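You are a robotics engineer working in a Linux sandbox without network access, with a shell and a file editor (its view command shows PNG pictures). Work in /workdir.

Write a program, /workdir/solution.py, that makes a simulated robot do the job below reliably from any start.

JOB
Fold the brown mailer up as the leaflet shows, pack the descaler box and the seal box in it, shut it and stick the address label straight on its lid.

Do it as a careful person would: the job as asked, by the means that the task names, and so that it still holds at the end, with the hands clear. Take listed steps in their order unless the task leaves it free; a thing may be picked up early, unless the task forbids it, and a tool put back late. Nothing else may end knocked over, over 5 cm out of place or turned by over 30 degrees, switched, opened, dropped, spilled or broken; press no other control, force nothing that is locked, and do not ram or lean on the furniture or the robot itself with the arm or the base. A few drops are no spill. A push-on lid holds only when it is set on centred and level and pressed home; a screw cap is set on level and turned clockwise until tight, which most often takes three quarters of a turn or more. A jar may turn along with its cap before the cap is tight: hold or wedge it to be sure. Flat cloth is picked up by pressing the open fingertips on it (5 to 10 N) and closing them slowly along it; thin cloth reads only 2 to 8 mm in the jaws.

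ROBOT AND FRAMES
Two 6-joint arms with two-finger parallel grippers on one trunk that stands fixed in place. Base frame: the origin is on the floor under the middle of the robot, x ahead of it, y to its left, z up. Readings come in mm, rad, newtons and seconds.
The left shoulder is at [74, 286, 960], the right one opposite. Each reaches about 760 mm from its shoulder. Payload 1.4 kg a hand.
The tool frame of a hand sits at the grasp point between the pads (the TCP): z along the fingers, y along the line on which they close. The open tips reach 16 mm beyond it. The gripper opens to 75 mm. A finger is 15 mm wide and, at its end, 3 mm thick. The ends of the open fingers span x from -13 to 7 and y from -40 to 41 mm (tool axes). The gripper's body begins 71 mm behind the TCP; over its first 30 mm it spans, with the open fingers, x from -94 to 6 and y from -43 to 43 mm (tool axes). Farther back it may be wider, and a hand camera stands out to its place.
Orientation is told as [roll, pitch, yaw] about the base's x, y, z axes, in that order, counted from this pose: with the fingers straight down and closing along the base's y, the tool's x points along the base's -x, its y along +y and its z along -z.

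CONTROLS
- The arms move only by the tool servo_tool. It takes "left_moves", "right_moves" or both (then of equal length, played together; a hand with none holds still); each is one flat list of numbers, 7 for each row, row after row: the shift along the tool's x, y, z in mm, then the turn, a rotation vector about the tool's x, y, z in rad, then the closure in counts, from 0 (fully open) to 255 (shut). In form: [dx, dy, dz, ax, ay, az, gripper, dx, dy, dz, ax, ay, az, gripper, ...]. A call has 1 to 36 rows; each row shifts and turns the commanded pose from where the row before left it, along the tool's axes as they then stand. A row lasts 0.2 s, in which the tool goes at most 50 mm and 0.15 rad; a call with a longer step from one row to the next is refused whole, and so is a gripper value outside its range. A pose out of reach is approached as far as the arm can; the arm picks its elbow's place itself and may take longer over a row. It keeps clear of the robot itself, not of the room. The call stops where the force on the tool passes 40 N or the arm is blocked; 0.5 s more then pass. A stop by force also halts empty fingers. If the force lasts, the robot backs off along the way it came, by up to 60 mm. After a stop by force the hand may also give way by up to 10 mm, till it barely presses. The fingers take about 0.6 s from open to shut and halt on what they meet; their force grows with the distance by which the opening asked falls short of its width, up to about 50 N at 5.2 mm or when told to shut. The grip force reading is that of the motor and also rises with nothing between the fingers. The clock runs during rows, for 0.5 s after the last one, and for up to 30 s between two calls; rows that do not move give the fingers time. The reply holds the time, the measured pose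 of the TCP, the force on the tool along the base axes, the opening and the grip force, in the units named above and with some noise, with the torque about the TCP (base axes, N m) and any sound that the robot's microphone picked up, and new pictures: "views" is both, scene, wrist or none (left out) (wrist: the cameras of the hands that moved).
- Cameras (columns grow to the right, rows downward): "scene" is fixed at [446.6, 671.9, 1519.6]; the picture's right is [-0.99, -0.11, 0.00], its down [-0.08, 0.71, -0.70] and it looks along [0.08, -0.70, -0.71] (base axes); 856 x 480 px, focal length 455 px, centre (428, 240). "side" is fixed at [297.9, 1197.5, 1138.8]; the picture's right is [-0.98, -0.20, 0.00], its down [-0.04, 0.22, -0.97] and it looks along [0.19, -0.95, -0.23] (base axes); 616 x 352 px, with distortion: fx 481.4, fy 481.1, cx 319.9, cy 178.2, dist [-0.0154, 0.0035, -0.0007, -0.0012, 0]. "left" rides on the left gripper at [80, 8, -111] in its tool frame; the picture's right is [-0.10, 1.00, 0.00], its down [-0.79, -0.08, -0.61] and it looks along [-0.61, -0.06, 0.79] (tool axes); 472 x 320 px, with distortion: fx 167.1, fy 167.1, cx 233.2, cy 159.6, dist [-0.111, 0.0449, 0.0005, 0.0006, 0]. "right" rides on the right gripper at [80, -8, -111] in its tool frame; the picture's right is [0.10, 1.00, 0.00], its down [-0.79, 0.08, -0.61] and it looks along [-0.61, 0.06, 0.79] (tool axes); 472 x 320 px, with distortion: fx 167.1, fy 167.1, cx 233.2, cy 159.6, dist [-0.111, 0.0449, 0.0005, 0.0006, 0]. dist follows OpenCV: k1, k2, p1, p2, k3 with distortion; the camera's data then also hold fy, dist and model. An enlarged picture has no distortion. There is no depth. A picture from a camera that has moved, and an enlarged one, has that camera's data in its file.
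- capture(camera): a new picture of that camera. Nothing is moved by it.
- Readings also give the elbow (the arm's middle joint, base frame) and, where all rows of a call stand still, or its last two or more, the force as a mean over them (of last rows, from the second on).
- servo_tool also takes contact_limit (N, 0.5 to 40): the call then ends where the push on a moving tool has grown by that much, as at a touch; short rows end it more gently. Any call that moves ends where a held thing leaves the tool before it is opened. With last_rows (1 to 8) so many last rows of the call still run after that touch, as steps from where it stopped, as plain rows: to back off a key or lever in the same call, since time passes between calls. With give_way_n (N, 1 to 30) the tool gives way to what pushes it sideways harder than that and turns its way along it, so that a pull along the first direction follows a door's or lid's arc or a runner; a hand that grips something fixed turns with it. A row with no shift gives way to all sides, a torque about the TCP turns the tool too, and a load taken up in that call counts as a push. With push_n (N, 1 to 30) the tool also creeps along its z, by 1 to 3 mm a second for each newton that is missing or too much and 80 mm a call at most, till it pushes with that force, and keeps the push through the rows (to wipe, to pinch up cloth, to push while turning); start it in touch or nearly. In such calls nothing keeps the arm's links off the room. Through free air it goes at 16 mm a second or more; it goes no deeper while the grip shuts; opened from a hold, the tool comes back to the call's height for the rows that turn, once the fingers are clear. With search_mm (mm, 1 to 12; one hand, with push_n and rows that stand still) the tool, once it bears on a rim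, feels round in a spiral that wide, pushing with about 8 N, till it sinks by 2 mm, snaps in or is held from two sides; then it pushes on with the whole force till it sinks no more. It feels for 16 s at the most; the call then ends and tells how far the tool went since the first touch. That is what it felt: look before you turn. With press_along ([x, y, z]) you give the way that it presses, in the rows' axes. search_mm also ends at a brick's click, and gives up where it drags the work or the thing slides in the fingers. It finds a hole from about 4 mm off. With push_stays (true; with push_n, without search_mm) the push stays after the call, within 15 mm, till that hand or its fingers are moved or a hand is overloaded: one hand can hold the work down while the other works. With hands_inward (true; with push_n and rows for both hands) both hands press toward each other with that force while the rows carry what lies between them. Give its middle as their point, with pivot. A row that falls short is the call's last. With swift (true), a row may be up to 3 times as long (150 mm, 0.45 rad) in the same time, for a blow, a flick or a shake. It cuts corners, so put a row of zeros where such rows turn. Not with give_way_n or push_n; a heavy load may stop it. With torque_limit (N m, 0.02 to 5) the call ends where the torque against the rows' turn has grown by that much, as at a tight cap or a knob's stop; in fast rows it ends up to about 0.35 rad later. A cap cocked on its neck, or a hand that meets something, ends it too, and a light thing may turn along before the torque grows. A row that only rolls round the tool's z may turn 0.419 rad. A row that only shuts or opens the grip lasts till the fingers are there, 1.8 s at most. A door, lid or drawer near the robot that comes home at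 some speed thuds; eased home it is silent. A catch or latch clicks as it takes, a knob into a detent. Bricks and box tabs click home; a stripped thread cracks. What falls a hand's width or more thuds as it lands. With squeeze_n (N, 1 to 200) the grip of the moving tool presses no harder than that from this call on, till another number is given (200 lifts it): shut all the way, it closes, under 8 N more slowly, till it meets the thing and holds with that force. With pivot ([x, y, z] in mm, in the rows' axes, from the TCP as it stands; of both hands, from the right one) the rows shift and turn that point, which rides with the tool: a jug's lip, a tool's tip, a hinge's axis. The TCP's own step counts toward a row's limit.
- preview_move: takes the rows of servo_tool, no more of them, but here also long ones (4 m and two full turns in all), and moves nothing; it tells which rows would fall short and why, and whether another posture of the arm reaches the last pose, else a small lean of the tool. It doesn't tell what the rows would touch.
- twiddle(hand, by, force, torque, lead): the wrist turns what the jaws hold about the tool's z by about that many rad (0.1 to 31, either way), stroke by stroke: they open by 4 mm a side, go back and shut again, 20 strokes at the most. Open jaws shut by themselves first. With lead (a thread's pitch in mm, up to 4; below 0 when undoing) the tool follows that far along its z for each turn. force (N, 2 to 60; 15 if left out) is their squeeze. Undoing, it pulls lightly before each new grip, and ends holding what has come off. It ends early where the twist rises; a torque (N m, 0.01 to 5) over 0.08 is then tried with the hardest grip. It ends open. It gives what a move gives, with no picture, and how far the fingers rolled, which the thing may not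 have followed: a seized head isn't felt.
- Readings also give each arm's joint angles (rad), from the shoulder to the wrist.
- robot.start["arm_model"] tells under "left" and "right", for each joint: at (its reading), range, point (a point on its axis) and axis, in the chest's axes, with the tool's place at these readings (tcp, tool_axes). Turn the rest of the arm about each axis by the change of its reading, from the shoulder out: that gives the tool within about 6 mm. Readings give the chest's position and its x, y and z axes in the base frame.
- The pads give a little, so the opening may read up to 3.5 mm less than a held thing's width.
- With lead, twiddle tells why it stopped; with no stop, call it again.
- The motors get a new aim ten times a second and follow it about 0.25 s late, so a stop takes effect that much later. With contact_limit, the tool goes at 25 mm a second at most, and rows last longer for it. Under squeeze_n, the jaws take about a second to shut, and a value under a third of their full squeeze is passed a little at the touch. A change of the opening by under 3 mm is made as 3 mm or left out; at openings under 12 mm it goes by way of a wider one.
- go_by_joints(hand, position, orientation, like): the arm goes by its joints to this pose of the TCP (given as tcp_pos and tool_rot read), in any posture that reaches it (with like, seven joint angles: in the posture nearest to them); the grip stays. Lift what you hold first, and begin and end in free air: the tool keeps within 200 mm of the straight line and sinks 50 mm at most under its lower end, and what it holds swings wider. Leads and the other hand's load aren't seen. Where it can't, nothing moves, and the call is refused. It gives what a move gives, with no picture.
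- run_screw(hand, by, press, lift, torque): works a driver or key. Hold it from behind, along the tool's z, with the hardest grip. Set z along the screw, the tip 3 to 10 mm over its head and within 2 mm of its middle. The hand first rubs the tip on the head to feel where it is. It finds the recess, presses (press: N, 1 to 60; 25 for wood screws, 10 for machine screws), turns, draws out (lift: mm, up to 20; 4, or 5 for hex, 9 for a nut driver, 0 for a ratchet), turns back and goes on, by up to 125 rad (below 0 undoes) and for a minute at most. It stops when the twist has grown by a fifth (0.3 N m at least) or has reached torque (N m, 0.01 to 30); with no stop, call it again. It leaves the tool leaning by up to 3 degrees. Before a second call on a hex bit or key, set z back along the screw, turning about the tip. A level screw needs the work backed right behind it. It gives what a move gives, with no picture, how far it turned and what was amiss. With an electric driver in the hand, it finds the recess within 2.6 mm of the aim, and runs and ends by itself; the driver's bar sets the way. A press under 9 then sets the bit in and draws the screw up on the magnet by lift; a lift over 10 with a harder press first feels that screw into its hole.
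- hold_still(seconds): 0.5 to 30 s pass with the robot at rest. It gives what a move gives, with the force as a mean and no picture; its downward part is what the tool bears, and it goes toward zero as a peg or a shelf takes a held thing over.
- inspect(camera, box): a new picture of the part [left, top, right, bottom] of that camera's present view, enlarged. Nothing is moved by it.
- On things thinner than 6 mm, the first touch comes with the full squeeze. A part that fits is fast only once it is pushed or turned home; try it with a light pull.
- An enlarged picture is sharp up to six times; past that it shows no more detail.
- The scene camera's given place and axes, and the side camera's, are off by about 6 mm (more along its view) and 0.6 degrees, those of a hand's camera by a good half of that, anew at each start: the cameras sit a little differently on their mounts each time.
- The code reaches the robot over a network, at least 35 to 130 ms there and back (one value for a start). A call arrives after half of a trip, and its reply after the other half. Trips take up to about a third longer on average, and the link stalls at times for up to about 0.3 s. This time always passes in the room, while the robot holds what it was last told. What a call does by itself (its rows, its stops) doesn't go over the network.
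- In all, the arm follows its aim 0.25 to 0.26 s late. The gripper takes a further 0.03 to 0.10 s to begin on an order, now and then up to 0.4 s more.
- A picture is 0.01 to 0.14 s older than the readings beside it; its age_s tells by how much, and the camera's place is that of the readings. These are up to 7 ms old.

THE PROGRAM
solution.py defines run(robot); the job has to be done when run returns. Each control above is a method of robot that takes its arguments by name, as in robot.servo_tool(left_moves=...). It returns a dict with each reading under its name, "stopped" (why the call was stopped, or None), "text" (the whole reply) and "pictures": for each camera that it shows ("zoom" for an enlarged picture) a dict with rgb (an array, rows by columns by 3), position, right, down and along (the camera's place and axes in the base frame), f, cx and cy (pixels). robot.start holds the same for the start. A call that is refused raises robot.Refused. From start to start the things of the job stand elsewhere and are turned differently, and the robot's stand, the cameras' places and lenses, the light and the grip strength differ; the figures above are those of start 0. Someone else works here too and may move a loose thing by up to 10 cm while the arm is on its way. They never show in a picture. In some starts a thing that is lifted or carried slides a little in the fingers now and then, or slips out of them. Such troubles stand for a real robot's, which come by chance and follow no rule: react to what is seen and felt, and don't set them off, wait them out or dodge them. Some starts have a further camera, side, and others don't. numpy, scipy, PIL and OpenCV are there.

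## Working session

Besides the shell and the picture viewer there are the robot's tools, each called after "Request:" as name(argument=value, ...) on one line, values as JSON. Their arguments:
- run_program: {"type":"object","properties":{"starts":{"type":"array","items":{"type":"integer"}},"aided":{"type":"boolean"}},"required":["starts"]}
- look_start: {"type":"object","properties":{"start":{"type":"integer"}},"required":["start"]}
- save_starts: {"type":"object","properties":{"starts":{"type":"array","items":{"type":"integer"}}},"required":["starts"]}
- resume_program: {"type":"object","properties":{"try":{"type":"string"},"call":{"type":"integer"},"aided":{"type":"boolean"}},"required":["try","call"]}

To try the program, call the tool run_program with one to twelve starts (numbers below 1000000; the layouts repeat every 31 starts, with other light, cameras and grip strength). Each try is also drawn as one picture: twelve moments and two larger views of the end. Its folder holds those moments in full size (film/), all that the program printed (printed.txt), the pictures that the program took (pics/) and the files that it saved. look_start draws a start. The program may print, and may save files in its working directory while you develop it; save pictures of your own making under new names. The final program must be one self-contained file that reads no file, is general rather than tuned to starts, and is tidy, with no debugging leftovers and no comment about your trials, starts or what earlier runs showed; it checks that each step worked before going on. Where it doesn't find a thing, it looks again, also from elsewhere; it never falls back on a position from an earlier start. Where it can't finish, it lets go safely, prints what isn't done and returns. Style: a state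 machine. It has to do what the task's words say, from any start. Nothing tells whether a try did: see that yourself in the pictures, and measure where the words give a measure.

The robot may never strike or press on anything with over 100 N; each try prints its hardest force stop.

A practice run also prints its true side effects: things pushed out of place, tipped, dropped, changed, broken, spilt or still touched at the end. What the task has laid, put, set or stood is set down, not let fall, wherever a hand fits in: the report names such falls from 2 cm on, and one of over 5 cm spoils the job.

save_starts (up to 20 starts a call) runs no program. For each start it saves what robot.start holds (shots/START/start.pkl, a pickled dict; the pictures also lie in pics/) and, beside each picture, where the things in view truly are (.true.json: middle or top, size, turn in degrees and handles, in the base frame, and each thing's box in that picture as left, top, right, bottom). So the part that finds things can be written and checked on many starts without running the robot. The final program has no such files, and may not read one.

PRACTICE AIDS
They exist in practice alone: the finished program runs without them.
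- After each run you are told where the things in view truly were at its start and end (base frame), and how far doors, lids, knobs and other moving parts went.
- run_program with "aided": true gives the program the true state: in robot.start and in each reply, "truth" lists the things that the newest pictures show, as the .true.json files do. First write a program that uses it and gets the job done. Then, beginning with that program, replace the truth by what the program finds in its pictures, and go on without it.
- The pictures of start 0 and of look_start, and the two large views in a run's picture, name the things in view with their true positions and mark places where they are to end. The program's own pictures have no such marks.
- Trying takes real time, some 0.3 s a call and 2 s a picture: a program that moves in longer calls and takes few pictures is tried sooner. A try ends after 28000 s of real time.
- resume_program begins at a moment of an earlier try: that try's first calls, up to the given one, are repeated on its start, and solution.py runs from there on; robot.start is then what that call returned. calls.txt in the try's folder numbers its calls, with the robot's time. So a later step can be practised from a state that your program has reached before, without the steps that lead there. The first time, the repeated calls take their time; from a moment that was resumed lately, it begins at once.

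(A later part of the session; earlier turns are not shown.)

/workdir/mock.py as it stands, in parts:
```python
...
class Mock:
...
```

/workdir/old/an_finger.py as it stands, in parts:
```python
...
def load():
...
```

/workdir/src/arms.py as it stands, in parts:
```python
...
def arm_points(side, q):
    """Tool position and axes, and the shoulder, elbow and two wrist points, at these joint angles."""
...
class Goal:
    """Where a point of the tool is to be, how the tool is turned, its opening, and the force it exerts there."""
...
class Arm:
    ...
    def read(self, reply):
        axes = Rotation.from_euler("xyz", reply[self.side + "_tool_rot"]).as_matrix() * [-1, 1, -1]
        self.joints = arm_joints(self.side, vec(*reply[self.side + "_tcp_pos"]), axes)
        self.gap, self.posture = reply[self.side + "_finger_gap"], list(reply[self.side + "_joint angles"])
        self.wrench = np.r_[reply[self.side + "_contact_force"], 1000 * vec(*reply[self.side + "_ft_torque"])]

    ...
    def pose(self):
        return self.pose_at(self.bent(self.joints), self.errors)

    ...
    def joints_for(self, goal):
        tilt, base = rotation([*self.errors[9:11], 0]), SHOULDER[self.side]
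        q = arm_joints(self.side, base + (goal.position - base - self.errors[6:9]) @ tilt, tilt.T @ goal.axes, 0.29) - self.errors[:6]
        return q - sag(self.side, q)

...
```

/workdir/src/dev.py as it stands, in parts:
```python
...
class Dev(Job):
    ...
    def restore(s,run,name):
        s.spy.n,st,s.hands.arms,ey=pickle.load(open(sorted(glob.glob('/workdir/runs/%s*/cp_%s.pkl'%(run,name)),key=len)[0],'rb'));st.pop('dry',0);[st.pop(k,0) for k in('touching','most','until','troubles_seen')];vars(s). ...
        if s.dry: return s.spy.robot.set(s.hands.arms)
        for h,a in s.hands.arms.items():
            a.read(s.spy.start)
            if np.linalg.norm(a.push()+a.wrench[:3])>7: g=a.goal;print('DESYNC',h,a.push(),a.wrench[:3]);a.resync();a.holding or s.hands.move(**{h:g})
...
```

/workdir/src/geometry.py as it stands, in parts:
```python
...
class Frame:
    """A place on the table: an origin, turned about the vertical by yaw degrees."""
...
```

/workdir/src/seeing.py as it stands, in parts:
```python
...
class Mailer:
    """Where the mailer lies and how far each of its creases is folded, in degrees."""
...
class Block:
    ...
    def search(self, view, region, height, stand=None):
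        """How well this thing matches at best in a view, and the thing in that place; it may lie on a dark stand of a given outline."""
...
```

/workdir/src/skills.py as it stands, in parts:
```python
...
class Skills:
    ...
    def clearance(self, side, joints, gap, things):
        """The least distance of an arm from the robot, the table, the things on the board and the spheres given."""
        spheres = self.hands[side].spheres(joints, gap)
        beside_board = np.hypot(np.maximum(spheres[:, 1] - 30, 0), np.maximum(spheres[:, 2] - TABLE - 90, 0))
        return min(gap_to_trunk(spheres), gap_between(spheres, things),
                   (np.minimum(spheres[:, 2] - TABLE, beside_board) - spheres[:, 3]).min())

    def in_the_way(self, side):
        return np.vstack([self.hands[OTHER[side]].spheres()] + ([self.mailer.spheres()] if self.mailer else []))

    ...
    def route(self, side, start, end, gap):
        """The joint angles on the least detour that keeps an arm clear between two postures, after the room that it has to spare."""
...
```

```bash
cd /workdir && cat t3.py; for r in 112_start70 112_start71 112_start76 112_start79 110_start62 110_start63 110_start65 110_start67 110_start68 112_start72 112_start80; do echo "== $r"; grep -A4 -m1 'on edge' runs/$r/log.txt | cut -c1-150 | grep -v checkpoint; grep -m1 ' under ' runs/$r/log.txt | cut -c1-150;  done; ls runs/112_start72 | head -80
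```

```text
import sys,pickle; sys.path.insert(0,'/workdir/src')
from dev import *
np.set_printoptions(precision=3,suppress=True,linewidth=200)
run,h0,a,b=sys.argv[1],sys.argv[2],int(sys.argv[3]),int(sys.argv[4])
for n,h,aim,j,w in pickle.load(open(f'runs/{run}/wrench.pkl','rb')):
    if h==h0 and a<=n<=b: print(n,'lag',aim-j,'q',j,'p',arm_points(h,j)[0].round(),'off',(arm_points(h,aim)[0]-arm_points(h,j)[0]).round(),w[:3].round(1),(w[3:]/1000).round(2))
== 112_start70
#153 on edge |l e-1,0,-1 F0,-4,-4 o34 | 403,248,741 y8 
#154 scooped |l e-0,-5,-5 F0,-4,-2 o19 | 403,248,741 y8 B=8 LID=45 TF=5
#158   seen q0.92 [399.4 245.4] 8.1 flap=-0 lid=15 back=-2 | 403,248,741 y8 LID=11
#165 push 20 |l e1,-6,5 F-0,-1,3 o19 | 403,247,742 y8 B=30 LID=27 TF=1
#166 push 45 |l e1,-2,-4 F-0,-1,4 o24 | 403,248,742 y8 B=43 LID=20 TF=1
#197 under |r e2,-1,1 F-0,2,-2 o11 | 384,293,760 y7 t6 B=90 lbe?-35 lfe=1 LID=-6 rbe?-35 TF=-2
== 112_start71
#171 on edge |l e-2,1,1 F0,-5,-3 o34 | 405,242,741 y10 
#172 scooped |l e1,-14,-8 F-0,-1,-2 o11 | 405,239,741 y9 LID=9
#176   seen q0.89 [397.9 241.1] 9.5 flap=-2 lid=13 back=-2 | 405,239,741 y9 LID=10
#182 push 20 |l e-4,-7,2 F-0,-2,2 o16 | 405,239,741 y9 B=29 LID=27 TF=1
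#183 push 45 |l e-4,-3,-6 F-0,-2,3 o21 | 405,239,741 y9 B=41 LID=18 TF=1
#215 under |r e-1,-1,0 F0,2,-1 o8 | 409,289,767 y13 t10 B=89 lbe?-34 lfe=1 LID=-6 rbe?-34
== 112_start76
#166 on edge |l e-0,-0,1 F0,-4,-4 o32 | 394,240,741 y8 
#167 scooped |l e1,-5,-5 F-0,-4,-1 o17 | 394,240,741 y8 B=8 LID=45 TF=5
#171   seen q0.82 [399.6 243.4] 8.3 flap=-2 lid=12 back=-0 | 394,240,741 y8 LID=11
#176 push 20 |l e3,-8,1 F-1,-1,3 o18 | 394,240,741 y8 B=27 LID=29 TF=1
#177 push 45 |l e3,-4,-5 F-2,-1,4 o22 | 394,240,742 y8 B=41 LID=20 TF=1
#214 under |r e3,-0,1 F-0,1,-2 o8 | 376,290,759 y8 t6 B=95 lbe?-44 lfe=1 LO=1 LID=-7 rbe?-44
== 112_start79
#201 on edge |l e1,0,-0 F0,-4,-4 o30 | 405,244,741 y10 
#202 scooped |l e2,-5,-5 F-0,-2,-2 o17 | 405,244,741 y10 B=8 LID=45 TF=5
#206   seen q0.88 [403.3 244.9] 10.3 flap=-1 lid=10 back=1 | 405,244,741 y10 LID=11
#211 push 20 |l e-0,-5,1 F-1,-1,2 o16 | 405,244,742 y10 B=27 LID=29 TF?1
#212 push 45 |l e-0,-3,-5 F-1,-1,3 o20 | 405,244,742 y10 B=42 LID=20 TF?1
#249 under |r e3,-1,1 F-0,1,-1 o8 | 401,287,767 y9 t10 B=95 lbe?-44 lfe=1 LO=4 LT=1 LID=-6 rbe?-44 TF=1
== 110_start62
#169 on edge |l e-0,2,1 F0,-5,-4 o35 | 401,243,741 y8 
#170 scooped |l e1,-4,-4 F-0,-3,-2 o19 | 401,243,741 y8 B=7 LID=47 TF=5
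#174   seen q0.78 [402.5 239.7] 7.6 flap=3~2 lid=11~1 back=2~1 | 401,243,741 y8 LID=13
#180 push 20 |l e-0,-5,0 F-1,-2,2 o20 | 401,243,741 y8 B=27 LID=30 TF?1
#181 push 45 |l e-0,-2,-6 F-1,-2,3 o24 | 401,243,742 y8 B=42 LID=21 TF?1
#219 under |r e2,-2,1 F-0,2,-2 o11 | 399,291,766 y8 t10 B=96 lbe?-44 lfe=1 LO=1 LID=-6 rbe?-44 TF=1
== 110_start63
#144 on edge |l e-2,3,0 F0,-5,-3 o35 | 412,241,741 y8 
#145 scooped |l e-2,-1,-6 F0,-5,-0 o20 | 412,241,741 y8 B=10 LID=41 TF=5
#149   seen q0.80 [403.6 243.9] 8.0 flap=2~3 lid=12~2 back=-1~1 | 412,241,741 y8 LID=10
#156 push 20 |l e-0,-7,5 F0,-0,3 o18 | 412,240,742 y8 B=30 LID=26 TF=1
#157 push 45 |l e-0,-2,-5 F-0,-1,4 o24 | 412,240,742 y8 B=42 LID=18 TF=1
#188 under |r e1,3,1 F-0,1,-1 o6 | 410,288,768 y7 t10 B=89 lbe?-33 lfe=1 LO=1 LID=-4 rbe?-33 TF=1
== 110_start65
#130 on edge |l e-3,4,1 F0,-5,-4 o36 | 412,242,741 y9 
#131 scooped |l e-2,-5,-4 F1,-3,-2 o19 | 412,240,741 y9 B=10 LID=42 TF=5
#135   seen q0.84 [398.6 236.5] 9.1 flap=3~2 lid=11~1 back=-0~1 | 412,240,741 y9 LID=10
#143 push 20 |l e2,2,4 F-1,-1,4 o22 | 412,239,742 y9 B=25 LID=30 TF=1
#144 push 45 |l e2,4,-1 F-0,-3,3 o25 | 412,239,741 y9 B=42 LID=22 TF=1
#175 under |r e-1,2,1 F-0,2,-2 o9 | 402,290,768 y8 t10 B=89 lbe?-35 LO=3 LID=-4 rbe?-35 TF=2
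== 110_start67
#177 on edge |l e-1,1,1 F0,-4,-5 o35 | 406,238,741 y10 
#178 scooped |l e-0,-7,-5 F0,-2,-3 o18 | 406,238,741 y10 B=7 LID=47 TF=5
#182   seen q0.71 [405.6 241.4] 10.1 flap=-1~2 lid=14~2 back=1~1 | 406,238,741 y10 LID=13
#187 push 20 |l e3,-4,0 F-1,-2,2 o19 | 406,238,741 y10 B=25 LID=31 TF=1
#188 push 45 |l e3,-2,-4 F-1,-2,3 o22 | 406,238,741 y10 B=41 LID=22 TF=1
#218 under |r e5,-1,1 F-0,2,-2 o11 | 403,281,765 y10 t9 B=90 lbe?-35 lfe=1 LO=1 LID=-3 rbe?-35
== 110_start68
#171 on edge |l e1,2,-0 F-0,-4,-3 o30 | 403,242,741 y10 
#172 scooped |l e2,-2,-4 F-1,-3,-1 o17 | 403,242,741 y10 B=10 LID=43 TF=5
#176   seen q0.91 [407.1 240.8] 9.1 flap=-0~3 lid=13~3 back=-1~2 | 403,242,741 y10 LID=11
#184 push 20 |l e-3,-6,5 F-0,-0,3 o17 | 403,242,742 y10 B=31 LID=26 TF=1
#185 push 45 |l e-2,-2,-5 F-0,-1,4 o22 | 403,242,742 y9 B=43 LID=19 TF=1
#223 under |r e3,-0,1 F-0,2,-2 o10 | 400,290,766 y9 t10 B=96 lbe?-45 lfe=1 LO=1 LID=-7 rbe?-45 TF=1
== 112_start72
#180 on edge |l e2,-1,1 F-0,-4,-4 o25 | 384,247,741 y10 
#181 scooped |l e5,-13,-11 F-0,-0,-1 o5 | 384,247,741 y10 LID=6
#185   seen q0.85 [394.3 241.9] 9.1 flap=-0 lid=6 back=0 | 384,247,741 y10 LID=6
#191 push 20 |l e1,7,9 F-0,-4,1 o16 | 385,242,741 y9 B=19 LID=57 TF=-137
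#192 push 45 |l e3,10,0 F-0,-8,-1 o24 | 387,238,741 y9 B=28 LID=50 TF=-135
#280 under |r e3,-5,11 F0,5,-8 o43 | 382,298,760 y10 t8 B=90 F=3 lbe?-42 lfe=4 LO=2 LT=1 rbe?-42 TF=-75
== 112_start80
#134 on edge |l e5,-1,2 F-0,-4,-2 o26 | 402,248,741 y10 
#135 scooped |l e5,-10,-4 F-0,-2,-1 o9 | 402,248,741 y10 LID=8
#139   seen q0.87 [404.6 241.1] 8.9 flap=0 lid=5 back=2 | 402,248,741 y10 LID=8
#145 push 20 |l e3,-4,1 F-0,1,4 o21 | 403,244,742 y9 B=21 LID=36 TF=-24
#146 push 45 |l e3,0,-3 F-1,-0,5 o23 | 403,245,742 y9 B=38 LID=32 TF=-24
#187 under |r e4,3,12 F0,4,-5 o31 | 393,305,759 y13 t8 B=94 F=2 lbe?-45 lfe=6 LO=5 LT=1 rbe?-45 TF=-24
calls.txt
cp_calibrating.pkl
cp_fetching.pkl
cp_fetching2.pkl
cp_placing.pkl
cp_placing2.pkl
cp_placing3.pkl
cp_placing4.pkl
cp_placing5.pkl
cp_raising_back.pkl
cp_raising_back2.pkl
cp_raising_back3.pkl
cp_raising_front.pkl
cp_raising_front2.pkl
cp_raising_front3.pkl
film
film.png
log.pkl
log.txt
ov_0107_v0.png
ov_0107_v1.png
ov_0107_v2.png
ov_0127_v0.png
ov_0127_v1.png
ov_0127_v2.png
ov_0150_v0.png
ov_0150_v1.png
ov_0150_v2.png
ov_0165_v0.png
ov_0165_v1.png
ov_0185_v0.png
ov_0185_v1.png
ov_0185_v2.png
ov_0205_v0.png
ov_0205_v1.png
ov_0219_v0.png
ov_0219_v1.png
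ov_0264_v0.png
ov_0264_v1.png
ov_0286_v0.png
ov_0286_v1.png
ov_0286_v2.png
ov_0312_v0.png
ov_0312_v1.png
ov_0312_v2.png
ov_0322_v0.png
ov_0327_v0.png
ov_0327_v1.png
ov_0329_v0.png
ov_0329_v1.png
ov_0332_v0.png
ov_0337_v0.png
ov_0337_v1.png
ov_0339_v0.png
ov_0339_v1.png
pics
printed.txt
solution.py
wrench.pkl
```

```bash
cd /workdir && python3 - <<'E'
import pickle
for r,a,b in (('112_start72',178,192),('112_start72',310,323),('112_start80',132,146),('112_start80',208,220)):
    print(r)
    for n,name,ang,t in pickle.load(open(f'runs/{r}/log.pkl','rb')):
        if a<=n<=b: print(n,name,t,ang)
E
```

```text
112_start72
178 servo_tool 302.5 384,247,741 y10 
179 servo_tool 303.5 384,247,741 y10 
180 servo_tool 305.6 384,247,741 y10 
181 servo_tool 307.6 384,247,741 y10 LID=6
182 servo_tool 309.2 384,247,741 y10 LID=6
183 inspect None 384,247,741 y10 LID=6
184 capture None 384,247,741 y10 LID=6
185 capture None 384,247,741 y10 LID=6
186 servo_tool 316.3 385,244,741 y9 B=23 LID=31 TF=1
187 servo_tool 318.1 385,243,741 y9 LID=71 TF=-52
188 servo_tool 319.1 385,243,741 y9 B=7 LID=61 TF=-130
189 servo_tool 319.9 385,243,741 y9 B=10 LID=59 TF=-122
190 servo_tool 321.5 385,242,741 y9 B=5 LID=70 TF=-140
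191 servo_tool 322.7 385,242,741 y9 B=19 LID=57 TF=-137
192 servo_tool 323.8 387,238,741 y9 B=28 LID=50 TF=-135
112_start72
310 inspect None 391,299,741 y7 B=94 lbe=-42 lfe=1 LT?1 rbe=-42 TF?-75
311 capture None 391,299,741 y7 B=94 lbe=-42 lfe=1 LT?1 rbe=-42 TF?-75
312 capture None 391,299,741 y7 B=94 lbe=-42 lfe=1 LT?1 rbe=-42 TF?-75
313 inspect None 391,299,741 y7 B=94 lbe=-42 lfe=1 LT?1 rbe=-42 TF?-75
314 servo_tool 520.0 391,299,741 y7 B=94 lbe=-42 lfe=1 LT?1 rbe=-42 TF?-75
315 servo_tool 521.4 391,299,741 y7 B=94 lbe=-42 lfe=1 LT?1 rbe=-42 TF?-75
316 servo_tool 522.6 391,300,741 y7 B=92 lbe?-42 lfe=1 LT?1 rbe=-42 TF=-75
317 servo_tool 523.4 391,300,741 y7 B=92 lbe?-42 lfe=1 LT?1 rbe=-42 TF=-75
318 servo_tool 524.9 391,300,741 y7 B=92 lbe?-42 lfe=1 LT?1 rbe=-42 TF=-75
319 servo_tool 526.1 391,300,741 y7 B=92 lbe=-42 lfe?1 LT?1 rbe=-42 TF=-75
320 servo_tool 529.1 372,408,742 y30 B=81 lbe=-38 lfe=1 LT=1 LID=-2 rbe?-42 TF=-75
321 servo_tool 534.7 372,408,742 y30 B=81 lbe=-38 lfe=1 LT=1 LID=-2 rbe=-38 TF=-75
322 inspect None 372,408,742 y30 B=81 lbe=-38 lfe=1 LT=1 LID=-2 rbe=-38 TF=-75
323 servo_tool 541.0 372,408,742 y30 B=81 lbe=-38 lfe=1 LT=1 LID=-2 rbe?-38 TF=-75
112_start80
132 servo_tool 241.5 402,248,741 y10 
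133 servo_tool 242.5 402,248,741 y10 
134 servo_tool 244.5 402,248,741 y10 
135 servo_tool 246.5 402,248,741 y10 LID=8
136 servo_tool 248.1 402,248,741 y10 LID=8
137 inspect None 402,248,741 y10 LID=8
138 capture None 402,248,741 y10 LID=8
139 capture None 402,248,741 y10 LID=8
140 servo_tool 255.2 403,246,741 y10 B=19 LID=37 TF=1
141 servo_tool 257.1 403,245,741 y10 LID=62 TF=-15
142 servo_tool 258.1 403,245,741 y9 B=6 LID=45 TF=-24
143 servo_tool 259.0 403,245,741 y9 B=8 LID=45 TF=-24
144 servo_tool 260.6 403,244,741 y9 B=9 LID=50 TF=-24
145 servo_tool 261.8 403,244,742 y9 B=21 LID=36 TF=-24
146 servo_tool 262.8 403,245,742 y9 B=38 LID=32 TF=-24
112_start80
208 capture None 407,300,741 y9 B=94 lbe=-44 lfe=1 LT?1 rbe=-45 TF?-24
209 capture None 407,300,741 y9 B=94 lbe=-44 lfe=1 LT?1 rbe=-45 TF?-24
210 inspect None 407,300,741 y9 B=94 lbe=-44 lfe=1 LT?1 rbe=-45 TF?-24
211 servo_tool 357.9 407,300,741 y9 B=94 lbe=-44 lfe=1 LT?1 rbe=-45 TF?-24
212 servo_tool 359.2 407,296,741 y9 B=91 lbe=-44 lfe=1 LT?1 rbe=-45 TF?-24
213 servo_tool 360.5 407,296,741 y9 B=91 lbe=-44 lfe=1 LT?1 rbe=-44 TF=-24
214 servo_tool 361.3 407,296,741 y9 B=91 lbe=-44 lfe=1 LT?1 rbe=-44 TF=-24
215 servo_tool 362.7 407,296,741 y9 B=91 lbe=-44 lfe=1 LT?1 rbe=-44 TF=-24
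216 servo_tool 363.9 407,296,741 y9 B=91 lbe=-44 lfe?1 LT?1 rbe=-44 TF=-24
217 servo_tool 369.5 287,557,742 y90 B=79 lbe=-40 lfe=1 LI=1 LT=1 LID=-2 rbe=-40 TF=-24
218 servo_tool 375.0 287,557,742 y90 B=79 lbe=-40 lfe?1 LI?1 LT?1 LID=-2 rbe=-40 TF=-24
219 inspect None 287,557,742 y90 B=79 lbe=-40 lfe?1 LI?1 LT?1 LID=-2 rbe=-40 TF=-24
220 servo_tool 382.4 287,557,742 y90 B=79 lbe=-40 lfe=1 LI=1 LT=1 LID=-2 rbe=-40 TF=-24
```

```bash
cd /workdir && python3 - <<'E'
import pickle,re,glob
for r in sorted(glob.glob('runs/1[01]*_start*')):
    try: t=open(f'{r}/log.txt').read()
    except: continue
    m=re.search(r'#(\d+) scooped \|',t); m2=re.search(r'#(\d+) push 20',t)
    if not m: continue
    a,b=int(m[1])+5,int(m2[1])
    print(r[5:],' | '.join(' '.join(w for w in ang.split()[2:] if re.match('(B|LID|TF)',w)) for n,name,ang,t in pickle.load(open(f'{r}/log.pkl','rb')) if a<=n<=b))
E
```

```text
103_start14 B=15 LID=44 TF=1 | B=10 LID=39 TF=1 | B=11 LID=39 TF=1 | B=14 LID=43 TF=1 | B=26 LID=31 TF=1
105_start13 B=17 LID=42 TF=1 | B=1 LID=52 TF=1 | LID=55 TF=1 | LID=54 TF=1 | B=12 LID=46 | B=22 LID=34
105_start15 B=16 LID=45 TF=1 | B=11 LID=40 TF=1 | B=11 LID=39 TF=1 | B=14 LID=45 TF?1 | B=27 LID=30 TF?1
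105_start16 B=17 LID=43 TF=1 | B=12 LID=37 TF=1 | B=12 LID=36 TF=1 | B=15 LID=41 TF=1 | B=27 LID=29 TF=1
105_start2 B=20 LID=35 TF=1 | LID=66 TF=-22 | B=9 LID=41 TF=-4 | B=9 LID=40 TF=-4 | B=11 LID=45 TF=-4 | B=22 LID=33 TF=-4
105_start21  |  |  |  |  |  |  |  |  |  |  |  |  |  |  |  |  |  |  |  |  |  |  |  |  |  |  |  |  | B=7 LID=47 TF=5 | LID=13 | LID=13 | LID=13 | LID=13 | B=15 LID=45 TF=1 | B=10 LID=40 TF=1 | B=10 LID=40 TF=1 | B=13 LID=45 TF=1 | B=25 LID=31 TF=1
105_start30 B=15 LID=43 TF=1 | B=8 LID=42 TF=1 | B=10 LID=40 TF=1 | B=10 LID=40 TF=1 | B=11 LID=38 TF=1 | B=11 LID=38 TF=1 | B=14 LID=44 TF=1 | B=29 LID=27 TF=1
110_start62 B=15 LID=45 TF=1 | B=9 LID=41 TF=1 | B=10 LID=41 TF=1 | B=10 LID=41 TF=1 | B=13 LID=46 TF?1 | B=27 LID=30 TF?1
110_start63 B=18 LID=40 TF=1 | B=12 LID=36 TF=1 | B=13 LID=35 TF=1 | B=14 LID=35 TF=1 | B=14 LID=35 TF=1 | B=17 LID=40 TF?1 | B=30 LID=26 TF=1
110_start65 B=17 LID=42 TF=1 | LID=52 TF=1 | B=10 LID=42 TF=1 | B=11 LID=41 TF=1 | B=11 LID=40 TF=1 | B=11 LID=39 TF=1 | B=13 LID=44 TF=1 | B=25 LID=30 TF=1
110_start67 B=15 LID=45 TF=1 | B=8 LID=41 TF=1 | B=9 LID=41 TF=1 | B=11 LID=47 TF=1 | B=25 LID=31 TF=1
110_start68 B=17 LID=41 TF=1 | B=11 LID=38 TF=1 | B=12 LID=37 TF=1 | B=12 LID=37 TF=1 | B=13 LID=37 TF=1 | B=13 LID=37 TF=1 | B=17 LID=42 TF?1 | B=31 LID=26 TF=1
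110_start70  |  |  |  |  |  |  |  |  |  |  |  |  |  |  |  |  |  |  |  |  |  |  |  |  |  |  |  |  | B=8 LID=45 TF=5 | LID=11 | LID=11 | LID=11 | LID=11 | B=15 LID=45 TF=1 | B=10 LID=40 TF=1 | B=11 LID=40 TF=1 | B=14 LID=46 TF?1 | B=28 LID=29 TF?1
112_start70 B=16 LID=44 TF=1 | B=11 LID=38 TF=1 | B=11 LID=38 TF=1 | B=12 LID=38 TF=1 | B=12 LID=38 TF=1 | B=15 LID=45 TF?1 | B=30 LID=27 TF=1
112_start71 B=18 LID=41 TF=1 | B=13 LID=35 TF=1 | B=14 LID=36 TF=1 | B=14 LID=36 TF=1 | B=16 LID=39 TF=1 | B=29 LID=27 TF=1
112_start72 B=23 LID=31 TF=1 | LID=71 TF=-52 | B=7 LID=61 TF=-130 | B=10 LID=59 TF=-122 | B=5 LID=70 TF=-140 | B=19 LID=57 TF=-137
112_start76 B=16 LID=43 TF=1 | B=10 LID=37 TF=1 | B=11 LID=38 TF=1 | B=14 LID=42 TF=1 | B=27 LID=29 TF=1
112_start79 B=15 LID=44 TF=1 | B=10 LID=39 TF=1 | B=11 LID=39 TF=1 | B=14 LID=44 TF?1 | B=27 LID=29 TF?1
112_start80 B=19 LID=37 TF=1 | LID=62 TF=-15 | B=6 LID=45 TF=-24 | B=8 LID=45 TF=-24 | B=9 LID=50 TF=-24 | B=21 LID=36 TF=-24
```

```bash
cd /workdir && python3 t3.py 112_start72 left 185 191; python3 t3.py 112_start80 left 139 145;  python3 t3.py 112_start70 left 158 165; cat mont.py; python3 mont.py 112_start72 3 0.6 'ov_0185_*' 'ov_0205_*' 'ov_0286_v0*'
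```

```text
185 lag [ 0.005 -0.008  0.001 -0.002  0.007  0.004] q [ 0.124  0.468  1.675  1.135  2.269 -0.049] p [352. 443. 918.] off [-0.  2.  3.] [ 2.8 -1.4 -1. ] [-0.02  0.01  0.02]
186 lag [-0.012 -0.001 -0.003  0.026 -0.025 -0.007] q [0.744 0.825 1.436 1.431 0.753 0.631] p [354. 429. 872.] off [ 2. -7.  7.] [ 1.7  4.7 -1.3] [ 0.01  0.05 -0.04]
187 lag [-0.049  0.075  0.011 -0.163 -0.002  0.029] q [0.685 1.07  1.328 1.525 0.73  0.738] p [353. 405. 823.] off [ 10. -10. -49.] [-4.6  5.8  9.4] [ 0.02 -0.17  0.13]
188 lag [-0.025  0.035 -0.012 -0.072 -0.01   0.013] q [0.615 1.15  1.362 1.279 0.738 0.784] p [367. 391. 758.] off [ 10.  -4. -20.] [-2.   8.3  5.4] [-0.12 -0.06  0.  ]
189 lag [ 0.003  0.005 -0.014  0.019 -0.004  0.005] q [0.633 1.141 1.353 1.343 0.733 0.762] p [362. 393. 771.] off [1. 1. 2.] [ 0.4  1.6 -0.8] [-0.1   0.02 -0.06]
190 lag [-0.027  0.02   0.002 -0.017 -0.013 -0.008] q [0.588 1.111 1.448 1.219 0.693 0.686] p [367. 372. 763.] off [  2. -11.  -7.] [0.2 8.6 0.6] [-0.19  0.   -0.06]
191 lag [-0.019  0.007 -0.003  0.047 -0.047 -0.007] q [0.584 1.073 1.457 1.259 0.682 0.669] p [367. 368. 781.] off [  2. -13.  10.] [ 1.5  7.8 -2.4] [-0.02  0.01 -0.12]
139 lag [ 0.003 -0.008  0.002 -0.     0.008  0.007] q [ 0.114  0.494  1.618  1.121  2.291 -0.088] p [371. 443. 921.] off [-1.  2.  3.] [-1.4  0.2 -0.1] [-0.02 -0.05  0.06]
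140 lag [-0.013 -0.011  0.007  0.021 -0.024 -0.01 ] q [0.716 0.849 1.377 1.413 0.768 0.573] p [368. 431. 869.] off [ 1. -9.  8.] [ 1.1  3.5 -1.5] [-0.02 -0.06  0.  ]
141 lag [-0.061  0.085  0.034 -0.178  0.008  0.025] q [0.671 1.076 1.241 1.534 0.735 0.687] p [371. 413. 829.] off [  7. -17. -56.] [-5.4 12.  17.2] [ 0.   -0.22  0.07]
142 lag [-0.007  0.018  0.018 -0.098  0.016  0.027] q [0.577 1.201 1.297 1.311 0.732 0.715] p [375. 380. 754.] off [  3.   2. -23.] [1.3 6.  6.8] [-0.04  0.03 -0.03]
143 lag [ 0.013 -0.011  0.001 -0.015  0.007  0.001] q [0.598 1.172 1.274 1.37  0.736 0.71 ] p [377. 389. 772.] off [1. 7. 0.] [-1.1  0.8 -2.2] [-0.05  0.03  0.04]
144 lag [-0.006 -0.013  0.022 -0.013 -0.    -0.004] q [0.542 1.156 1.369 1.207 0.696 0.625] p [385. 365. 754.] off [-2. -3.  1.] [-0.2  1.3  0.9] [-0.07 -0.02  0.1 ]
145 lag [ 0.001 -0.03   0.01   0.06  -0.033 -0.015] q [0.539 1.121 1.384 1.235 0.682 0.621] p [385. 362. 769.] off [-1. -5. 20.] [ 1.6  1.3 -6.8] [ 0.03 -0.02  0.03]
158 lag [ 0.003 -0.004 -0.007  0.005  0.001  0.002] q [0.12  0.465 1.685 1.026 2.238 0.004] p [371. 441. 909.] off [1. 1. 3.] [ 2.2 -0.5 -0.8] [ 0.04 -0.06  0.02]
159 lag [-0.009 -0.008  0.004  0.026 -0.028 -0.005] q [0.726 0.857 1.376 1.387 0.736 0.658] p [373. 436. 863.] off [ 1. -8.  8.] [ 1.6  4.1 -0.7] [ 0.    0.03 -0.04]
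160 lag [-0.012  0.     0.003 -0.    -0.006 -0.001] q [0.639 1.166 1.286 1.323 0.718 0.8  ] p [378. 406. 764.] off [ 1. -5.  0.] [-2.2 -0.1 -0.5] [-0.11 -0.05  0.14]
161 lag [-0.012 -0.006 -0.001  0.007 -0.004  0.005] q [0.63  1.164 1.293 1.32  0.716 0.801] p [378. 402. 764.] off [ 2. -4.  3.] [-0.8  0.9 -0.9] [-0.14 -0.01  0.15]
162 lag [-0.011 -0.014  0.001  0.004 -0.002  0.005] q [0.628 1.164 1.288 1.329 0.716 0.807] p [378. 401. 765.] off [ 3. -3.  5.] [-0.5  0.9 -0.6] [-0.11  0.09  0.13]
163 lag [-0.007 -0.016  0.002  0.002 -0.008  0.005] q [0.626 1.159 1.287 1.33  0.726 0.809] p [378. 402. 766.] off [ 3. -2.  5.] [-0.7  1.5 -1.7] [-0.11  0.06  0.11]
164 lag [-0.017 -0.007  0.007  0.003 -0.006  0.001] q [0.561 1.133 1.4   1.176 0.674 0.731] p [385. 372. 753.] off [ 1. -7.  2.] [-2.8  1.8  0.7] [-0.16 -0.08  0.24]
165 lag [-0.008 -0.025  0.004  0.052 -0.034 -0.01 ] q [0.556 1.099 1.407 1.223 0.654 0.725] p [386. 367. 771.] off [ 1. -7. 18.] [ 1.9  2.2 -5.3] [-0.11  0.04  0.05]
import sys,glob,cv2,numpy as np,os
# usage: mont.py [run|-] cols scale pattern... ; makes pics/m.png
def last(): return sorted(glob.glob('/workdir/runs/*'))[-1]
run=last() if sys.argv[1]=='-' else sorted(glob.glob('/workdir/runs/%s*'%sys.argv[1]),key=len)[0]
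cols=int(sys.argv[2]);sc=float(sys.argv[3]);fs=[]
for p in sys.argv[4:]: fs+=sorted(glob.glob(os.path.join(run,p)))
ims=[]
for f in fs:
    im=cv2.imread(f);im=cv2.resize(im,None,fx=sc,fy=sc,interpolation=cv2.INTER_AREA);cv2.putText(im,os.path.basename(f)[:-4],(3,14),0,.5,(0,255,255),1);ims.append(im)
H=max(i.shape[0] for i in ims);W=max(i.shape[1] for i in ims)
o=np.zeros((H*((len(ims)+cols-1)//cols),W*cols,3),np.uint8)
for k,im in enumerate(ims): o[k//cols*H:k//cols*H+im.shape[0],k%cols*W:k%cols*W+im.shape[1]]=im
cv2.imwrite('/workdir/pics/m.png',o);print(run,len(ims),o.shape)
/workdir/runs/112_start72 6 (768, 1698, 3)
```

```bash
cd /workdir && for r in runs/1[01]*_start*; do echo -n "${r:5} "; grep -B40 -m1 ' lifted |' $r/log.txt 2>/dev/null| grep 'seen q' | tail -1 | sed 's/lbe.*//' | cut -c1-110 | tr '\n' ' '; grep -m1 ' lifted |' $r/log.txt 2>/dev/null | sed 's/.*| //; s/lbe.*LID/LID/; s/rbe[^ ]*//'; done; python3 t3.py 112_start72 left 312 321;  python3 t3.py 112_start80 left 209 218; cat mock.py
```

```text
100_start26 101_start27 102_start11 102_start14 103_start14 #190   seen q0.82 [406.2 210.2] 9.1 back=101~3 lid=-12~6 flap=-0~6 | 400,209,741 y9 B=98  397,285,766 y9 t9 B=94 LID=-7  TF=1
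104_start14 105_start13 #208   seen q0.79 [415.7 214.5] 7.1 back=94~2 lid=1~3 flap=-5~3 | 403,217,741 y8 B=99  407,284,768 y7 t10 B=95 LID=-6  TF=1
105_start15 #203   seen q0.83 [385.5 212.9] 8.1 back=93~2 lid=-7~4 flap=-4~5 | 385,213,741 y8 B=94  381,280,768 y8 t10 B=89 LID=-8 
105_start16 #178   seen q0.88 [403.  213.7] 11.5 back=96~1 lid=-13~2 flap=1~2 | 402,211,741 y11 B=92  399,283,766 y11 t10 B=89 LID=-6  TF=1
105_start2 #186   seen q0.86 [391.3 206.1] 7.4 back=107~2 lid=-13~2 flap=-1~2 | 387,202,741 y7 B=100  387,282,768 y7 t10 B=96 lbe=-44 LO=2  TF=-4
105_start21 #213   seen q0.85 [415.3 197.7] 9.9 back=98~1 lid=-4~2 flap=-2~2 | 404,202,741 y11 B=99  403,287,767 y10 t10 B=96 LID=-5  TF=1
105_start30 #174   seen q0.82 [403.2 216.6] 8.0 back=98~2 lid=-4~2 flap=-1~2 | 399,216,741 y9 B=99  393,285,765 y8 t9 B=96 LID=-5  TF=2
106_start2 107_start2 108_start13 109_start13 110_start62 #209   seen q0.85 [404.  216.6] 7.7 back=104~1 lid=-16~2 flap=3~2 | 402,222,741 y8 B=99  399,291,766 y8 t10 B=96 LID=-6  TF=1
110_start63 #177   seen q0.91 [401.5 210.8] 7.2 back=93~2 lid=-9~3 flap=1~3 | 409,208,741 y7 B=91  409,288,768 y7 t10 B=89 LID=-4  TF=1
110_start65 #163   seen q0.81 [395.7 212.9] 8.2 back=97~1 lid=-13~2 flap=4~3 | 409,217,741 y9 B=92  402,290,768 y8 t10 B=89 LID=-4  TF=2
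110_start67 #207   seen q0.84 [406.2 217.7] 9.7 back=94~1 lid=-5~1 flap=-2~2 | 405,214,741 y9 B=93  403,281,765 y10 t9 B=90 LID=-3 
110_start68 #213   seen q0.86 [406.3 221.6] 8.4 back=100~3 lid=-11~5 flap=1~4 | 402,224,741 y9 B=98  400,290,766 y9 t10 B=96 LID=-7  TF=1
110_start70 #251   seen q0.85 [408.2 188.6] 8.4 back=96~3 lid=-10~5 flap=0~4 | 412,191,741 y9 B=94  405,288,766 y8 t9 B=91 LID=-6 
112_start70 #186   seen q0.92 [398.1 215.1] 8.0 back=94 lid=-7 flap=-2 | 402,218,741 y8 B=93  385,286,760 y7 t7 B=87 LID=-6 
112_start71 #203   seen q0.90 [399.9 212.6] 13.0 back=93 lid=-9 flap=-2 | 407,212,742 y13 B=91  410,287,767 y13 t10 B=88 LID=-6 
112_start72 #264   seen q0.80 [406.2 186.4] 4.4 back=99 lid=-0 flap=-76 | 397,191,741 y5 B=98  393,279,766 y6 t9 B=92 lbe=-42 LO=3  TF=-69
112_start76 #205   seen q0.81 [399.3 216.2] 7.7 back=98 lid=-6 flap=-1 | 393,213,741 y8 B=98  376,286,759 y8 t6 B=94 LID=-7  TF=1
112_start79 #240   seen q0.84 [401.9 220.6] 9.1 back=102 lid=-12 flap=1 | 403,220,741 y9 B=99  402,286,768 y9 t10 B=95 LID=-6  TF=1
112_start80 #174   seen q0.69 [404.7 216. ] 8.9 back=100 lid=-1 flap=-27 | 402,230,741 y9 B=100  407,267,765 y10 t10 B=88 lbe=-45 LO=5 LT=1  TF=-15
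313 lag [ 0.     0.072  0.033 -0.121 -0.017 -0.007] q [ 0.019  0.824  1.593  0.805  1.659 -0.102] p [419. 317. 760.] off [  0.  -3. -36.] [-1.5  1.1 17.3] [-0.05  0.02 -0.01]
314 lag [-0.001 -0.003 -0.    -0.003 -0.003  0.001] q [ 0.02   0.823  1.592  0.819  1.665 -0.101] p [416. 318. 761.] off [ 1. -1.  1.] [-0.4  0.1  1. ] [0.   0.02 0.  ]
315 lag [ 0.004 -0.     0.    -0.005 -0.003  0.001] q [ 0.015  0.821  1.592  0.821  1.665 -0.102] p [416. 317. 762.] off [ 1.  1. -0.] [-0.7  0.6 -1.8] [ 0.   -0.03 -0.01]
316 lag [-0.001 -0.018  0.022 -0.016 -0.002  0.   ] q [ 0.014  0.698  1.474  1.07   1.664 -0.107] p [419. 316. 839.] off [-1. -1.  1.] [-1.9 -0.7 -0.8] [ 0.01 -0.01 -0.01]
317 lag [-0.002 -0.019  0.023 -0.016 -0.002  0.   ] q [ 0.014  0.699  1.473  1.07   1.664 -0.107] p [419. 316. 838.] off [-1. -1.  1.] [-0.4  0.4 -0.4] [-0.02 -0.02  0.  ]
318 lag [-0.001 -0.017  0.021 -0.014 -0.002  0.001] q [ 0.014  0.697  1.475  1.067  1.664 -0.107] p [419. 316. 838.] off [-1. -1.  1.] [ 0.4  0.3 -0.4] [ 0.    0.02 -0.03]
319 lag [-0.001 -0.017  0.021 -0.014 -0.002  0.001] q [ 0.014  0.697  1.475  1.067  1.664 -0.107] p [419. 316. 838.] off [-1. -1.  1.] [ 0.7  0.  -0.6] [-0.01  0.02 -0.03]
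320 lag [-0.    -0.003  0.013 -0.014 -0.008  0.008] q [ 0.8    0.003  1.637  1.364  1.579 -0.008] p [ 240.  487. 1023.] off [ 1. -0. -3.] [0.5 1.6 0.2] [ 0.    0.02 -0.02]
210 lag [ 0.001  0.072  0.039 -0.105 -0.016 -0.012] q [ 0.015  0.853  1.532  0.812  1.675 -0.161] p [435. 316. 759.] off [ -6.  -3. -37.] [-1.   0.7 17.4] [ 0.    0.02 -0.01]
211 lag [ 0.002 -0.006  0.008 -0.002 -0.001  0.001] q [ 0.013  0.855  1.523  0.824  1.68  -0.159] p [435. 316. 760.] off [-1.  1.  1.] [-0.5  0.4  0.3] [-0.01  0.    0.01]
212 lag [ 0.002 -0.003  0.005 -0.004 -0.013 -0.001] q [ 0.013  0.852  1.526  0.826  1.692 -0.157] p [434. 318. 761.] off [-0. -2. -0.] [ 1.4 -0.5  0.4] [ 0.    0.   -0.04]
213 lag [-0.003 -0.006  0.002 -0.004 -0.004 -0.005] q [ 0.013  0.72   1.432  1.059  1.682 -0.159] p [432. 317. 837.] off [ 1. -2.  2.] [-0.6 -0.1 -1. ] [ 0.04 -0.01 -0.02]
214 lag [-0.005 -0.007  0.002 -0.003 -0.004 -0.006] q [ 0.014  0.721  1.432  1.058  1.682 -0.158] p [432. 317. 837.] off [ 1. -3.  2.] [-0.6 -0.2 -0.5] [0.02 0.   0.01]
215 lag [-0.005 -0.007  0.003 -0.003 -0.004 -0.006] q [ 0.014  0.721  1.432  1.058  1.682 -0.158] p [433. 317. 837.] off [ 1. -3.  2.] [-0.3 -0.1  0. ] [0.02 0.02 0.  ]
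216 lag [-0.004 -0.007  0.003 -0.004 -0.004 -0.006] q [ 0.014  0.721  1.431  1.059  1.682 -0.158] p [433. 317. 837.] off [ 1. -3.  2.] [-0.1 -0.3  0.3] [-0.01 -0.03  0.05]
217 lag [ 0.009 -0.01   0.01  -0.008 -0.006  0.009] q [ 1.591  0.01   1.64   1.358  1.577 -0.009] p [  54.  561. 1020.] off [-2. -1. -0.] [-0.3  1.2  0.1] [-0.03  0.01  0.05]
"""dry run: python3 mock.py START ; ideal arms, drawn pictures; reports clearances"""
import sys,glob,json,pickle,runpy,os; sys.path.insert(0,'/workdir/src')
import dev
from dev import *
class Mock:
    dry=True
    class Refused(Exception): pass
    def __init__(s,n):
        s.start=pickle.load(open(f'/workdir/shots/{n}/start.pkl','rb'));s.r=dict(s.start);s.k=0
        s.c={h:[*arm_points(h,Arm(h,s.r).joints)[:2],0] for h in SIGN};s.job=None
    def set(s,arms):
        s.c={h:[*arm_points(h,a.aim)[:2],255*(1-a.goal.gap/75)] for h,a in arms.items()}
    def out(s):
        for h,c in s.c.items():
            p,R=c[:2]
            if s.job and h in s.loaded: p,R,_=arm_points(h,s.loaded[h])
            s.r[h+'_tcp_pos']=list(p);s.r[h+'_tool_rot']=list(Rotation.from_matrix(R*[-1,1,-1]).as_euler('xyz'));s.r[h+'_finger_gap']=75*(1-c[2]/255)
        return dict(s.r,stopped=None,text='')
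    loaded={}
    def __getattr__(s,n): return lambda **k:s.out()
def play(self,steps,options):
    """ideal motion, with checks"""
    w={};job=JOB[0];job.spy.n+=1;self.heard+='click, click'
    for goals in (dict(zip(steps,row)) for row in zip(*steps.values())):
        for h,g in goals.items():
            a=self[h];a.goal=g;a.trim=np.zeros(6);a.aim=a.aim_for(g);a.joints=a.joints_for(g);a.gap=max(g.gap,49 if len(a.load) and a.holding else 2.3)
            for q in(a.aim,a.joints):
                if joint_room(q)<.1: w[h+' reach']=min(w.get(h+' reach',(9,)),(round(joint_room(q),2),str(np.degrees(q).round())))
            if min(a.aim[4],np.pi-a.aim[4])<.2: w[h+' singular']=1
        def low(k,v,lim):
            if v<lim: w[k]=min(w.get(k,99),round(v))
        sp={h:arm_spheres(h,self[h].aim,self[h].gap) for h in SIGN};low('arms(aim)',gap_between(*sp.values()),5)
        for h in steps: low(h+' trunk',gap_to_trunk(sp[h]),0)
        sp={h:arm_spheres(h,self[h].joints,self[h].gap) for h in SIGN};low('arms',gap_between(*sp.values()),20)
        for h in steps:
            g=goals[h];P=hand_points(g.gap)@g.axes.T+g.position;low(h+' table',min(P[:,2].min(),(sp[h][:29,2]-sp[h][:29,3]).min())-TABLE,-.5)
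            if getattr(job,'reached','') not in('surveying*','packing','peeling_label','sticking_label') and sp[h][:,1].min()<110 and not any(x.name=='find' for x in traceback.extract_stack()):
                ne=np.vstack([sp[h],job.mailer.spheres()]) if job.mailer and getattr(job,'reached','') not in('fetching','calibrating') else sp[h];ne=ne[(ne[:,1]<110)&(ne[:,2]<900)]
                if len(ne): low(h+' feeder',min(b.gaps(ne).min() for b in FEEDERS),12)
            if job.mailer:
                for name,(T,sh) in job.mailer.poses().items():
                    if name in getattr(job,'touching',()) or not any(abs(job.mailer.angles[k])>5 for k in chain(name)): continue
                    L=(sp[h][:,:3]-sh)@T;poly=np.float32(PANELS[name][3]);near=abs(L[:,2]-1.5)<sp[h][:,3]+1
                    for l,r in zip(L[near],sp[h][near,3]):
                        if r>11: low(h+' '+name,np.hypot(max(0,-cv2.pointPolygonTest(poly,(l[0],l[1]),True)),l[2]-1.5)-r-1.5,0)
    if w:
        f=[x for x in traceback.extract_stack() if x.filename.endswith(('job.py','solution.py','skills.py','folding.py','packing.py'))][-1];key=(f.name,f.lineno,tuple(w))
        if key not in SAID or os.environ.get('ALL'): print('MOCK',getattr(job,'reached','')[:14],f.name,f.lineno,str(w).replace('np.float64',''),file=sys.stderr)
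        SAID.add(key)
SAID=set()
def layout(n):
    t=json.load(open(f'/workdir/shots/{n}/pics/000_scene.true.json'));t={x['name']:x for x in (t['things'] if isinstance(t,dict) else t)}
    x=t['address label'];yaw=x['yaw'];yaw+=180*(about(Z,yaw)[:,1]@(vec(*x['centre'])-vec(*t['seal box']['centre']))<0)
    p=Frame(*x['centre'][:2],yaw,827)
    return LABEL.at(p),[Block("feeder",(120,118,75),place=p.within(0,38)),Block("board",(160,340,12),place=p.within(0,-68,-75))],[b.at(Frame(*t[b.name]['centre'][:2],t[b.name]['yaw'],752+b.size[2])) for b in(DESCALER,SEALS)]
FEEDERS=[b for n in range(31) for b in layout(n)[1]+layout(n)[2] if max(l[:,1].max() for l in b.lines(2))>-60]
def chain(n): return [] if n is None else [n]+chain(PANELS[n][0])
def hand_points(gap):
    P=[(x,s*(gap/2+y),z) for s in(-1,1) for x,z,t in((7,16,3),(-7,16,3),(-22,-3,8),(-44,-23,15),(-64,-36,20),(-101,-47,25),(7,-50,25),(7,-70,27),(-94,-70,27)) for y in(0,t)]
    return np.array(P+[(x,y,z) for x in(-94,6) for y in(-43,43) for z in(-71,-101)]+[(x,y,z) for x in(70,105) for y in(-22,22) for z in(-100,-136)],float)
JOB=[]
if __name__=='__main__':
    Hands.play=play;Hands.settle=lambda *a,**k:None;Arm.correct=lambda *a,**k:None;Hands.wait=lambda *a,**k:None
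    init=Dev.__init__
    def init2(s,r): init(s,r);JOB.append(s)
    Dev.__init__=init2;n=int(sys.argv[1]) if len(sys.argv)>1 else 0
    def fb(s):
        s.park('left','right');x,y,a=json.load(open('/workdir/truepose.json'))[n];s.mailer=s.mailer or Mailer(Frame(x,y,np.degrees(a)))
    def find(s,thing,stand=None):
        label,_,cs=layout(n);x=s.seen.get(thing.name) or {b.name:b for b in[label]+cs}[thing.name]
        s.lookout('right',x.place.origin,250);s.seen[thing.name]=x
        return x,None
    def find_label(s):
        find(s,LABEL);s.fixtures=layout(n)[1]
    Dev.find=find;Dev.find_label=find_label;Eyes.hand_view=Eyes.scene_view=lambda *a:None
    Dev.label_is_on_feeder=lambda s:False
    def lol(s): p=s.label_spot(s.label_plan[2]);s.lookout('left',p.origin,230);return p
    Dev.label_on_lid=lol
    import packing;packing.fit_thing=lambda views,thing,*a:(thing,1)
    close=Dev.close_on
    Dev.close_on=lambda s,side,goal,least=1.2,squeeze=40:close(s,side,goal,-9,squeeze)
    Dev.find_blank=fb
    def cal(s):
        for h in SIGN:
            G=s.calibration_goals(h,11)
            for g in G: s.swing(h,g)
            s.park(h)
        s.calibrated=True
    Dev.calibrate=cal;Dev.crush=lambda *a,**k:None
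    os.makedirs('/tmp/mock',exist_ok=True);os.chdir('/tmp/mock')
    if not os.environ.get('V'): sys.stdout=open('out.txt','w')
    try: runpy.run_path('/workdir/solution.py')['run'](Mock(n))
    finally:
        sys.stdout.flush();print('mock done',[l for l in open('out.txt') if 'TROUBLE' in l],file=sys.stderr)
```

```bash
cd /workdir && cat > off.py <<'E'
"""offline: a job restored from a checkpoint, with the mock robot"""
import sys; sys.path.insert(0,'/workdir/src'); sys.path.insert(0,'/workdir')
from mock import *
def offline(run,cp):
    d=Dev(Mock(0));d.dry=True;d.restore(run,cp);return d
def at_call(d,run,n):
    for k,h,aim,j,w in pickle.load(open(f'/workdir/runs/{run}/wrench.pkl','rb')):
        if k==n: a=d.hands[h];a.aim,a.joints=aim,j;a.goal=Goal(*a.pose(),a.gap,np.zeros(3))
E
python3 - <<'E'
from off import *
d=offline('112_start80','raising_front');at_call(d,'112_start80',216)
d.mailer=Mailer(Frame(410,291,7.6),dict(d.mailer.angles,back=96,lid=-3,front=20));a=d.hands['left'];a.gap=24
print(d.mailer.angles, d.parking)
start,end=a.joints_for(a.goal),d.parking['left']
print(start,end)
things=d.in_the_way('left')
sp,path=d.route('left',start,end,75);print(sp)
for q in [start]+path: print(np.round(q,2).tolist(),arm_points('left',q)[0].round(),round(d.clearance('left',q,75,things)))
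E
```

```text
{'floor': 0.0, 'front': 20, 'back': 96, 'lid': -3, 'flap': np.float64(-26.657044844921725), 'left front ear': 0.0, 'left back ear': -36, 'left wing': 0.0, 'left outer': 0.0, 'left rim': 0.0, 'left inner': 0.0, 'right front ear': 0.0, 'right back ear': -36, 'right wing': 0.0, 'right outer': 0.0, 'right rim': 0.0, 'right inner': 0.0} {'left': array([1.6, 0. , 1.6, 1.4, 1.6, 0. ]), 'right': array([-0.8,  0. ,  1.6,  1.4,  1.6,  0. ])}
[ 0.   0.7  1.4  1.1  1.7 -0.2] [1.6 0.  1.6 1.4 1.6 0. ]
2.1727842898343095
[0.02, 0.72, 1.43, 1.06, 1.68, -0.16] [432. 318. 837.] -8
[0.3, 0.62, 1.45, 1.12, 1.67, -0.14] [402. 419. 872.] -4
[0.58, 0.53, 1.47, 1.18, 1.66, -0.13] [347. 500. 904.] 81
[0.84, 0.44, 1.49, 1.24, 1.66, -0.12] [278. 555. 932.] 71
[1.06, 0.35, 1.5, 1.29, 1.65, -0.1] [208. 583. 956.] 37
[1.26, 0.28, 1.52, 1.33, 1.64, -0.09] [148. 593. 976.] 57
[1.41, 0.21, 1.54, 1.35, 1.63, -0.08] [102. 590. 991.] 72
[1.52, 0.16, 1.56, 1.37, 1.62, -0.07] [  69.  582. 1003.] 84
[1.59, 0.11, 1.58, 1.38, 1.61, -0.05] [  50.  573. 1010.] 92
[1.63, 0.07, 1.6, 1.38, 1.6, -0.04] [  42.  567. 1015.] 97
[1.64, 0.05, 1.61, 1.38, 1.59, -0.03] [  41.  563. 1018.] 100
[1.62, 0.02, 1.63, 1.36, 1.58, -0.01] [  45.  561. 1020.] 101
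[1.6, -0.0, 1.65, 1.35, 1.57, 0.0] [  52.  560. 1020.] 102
```

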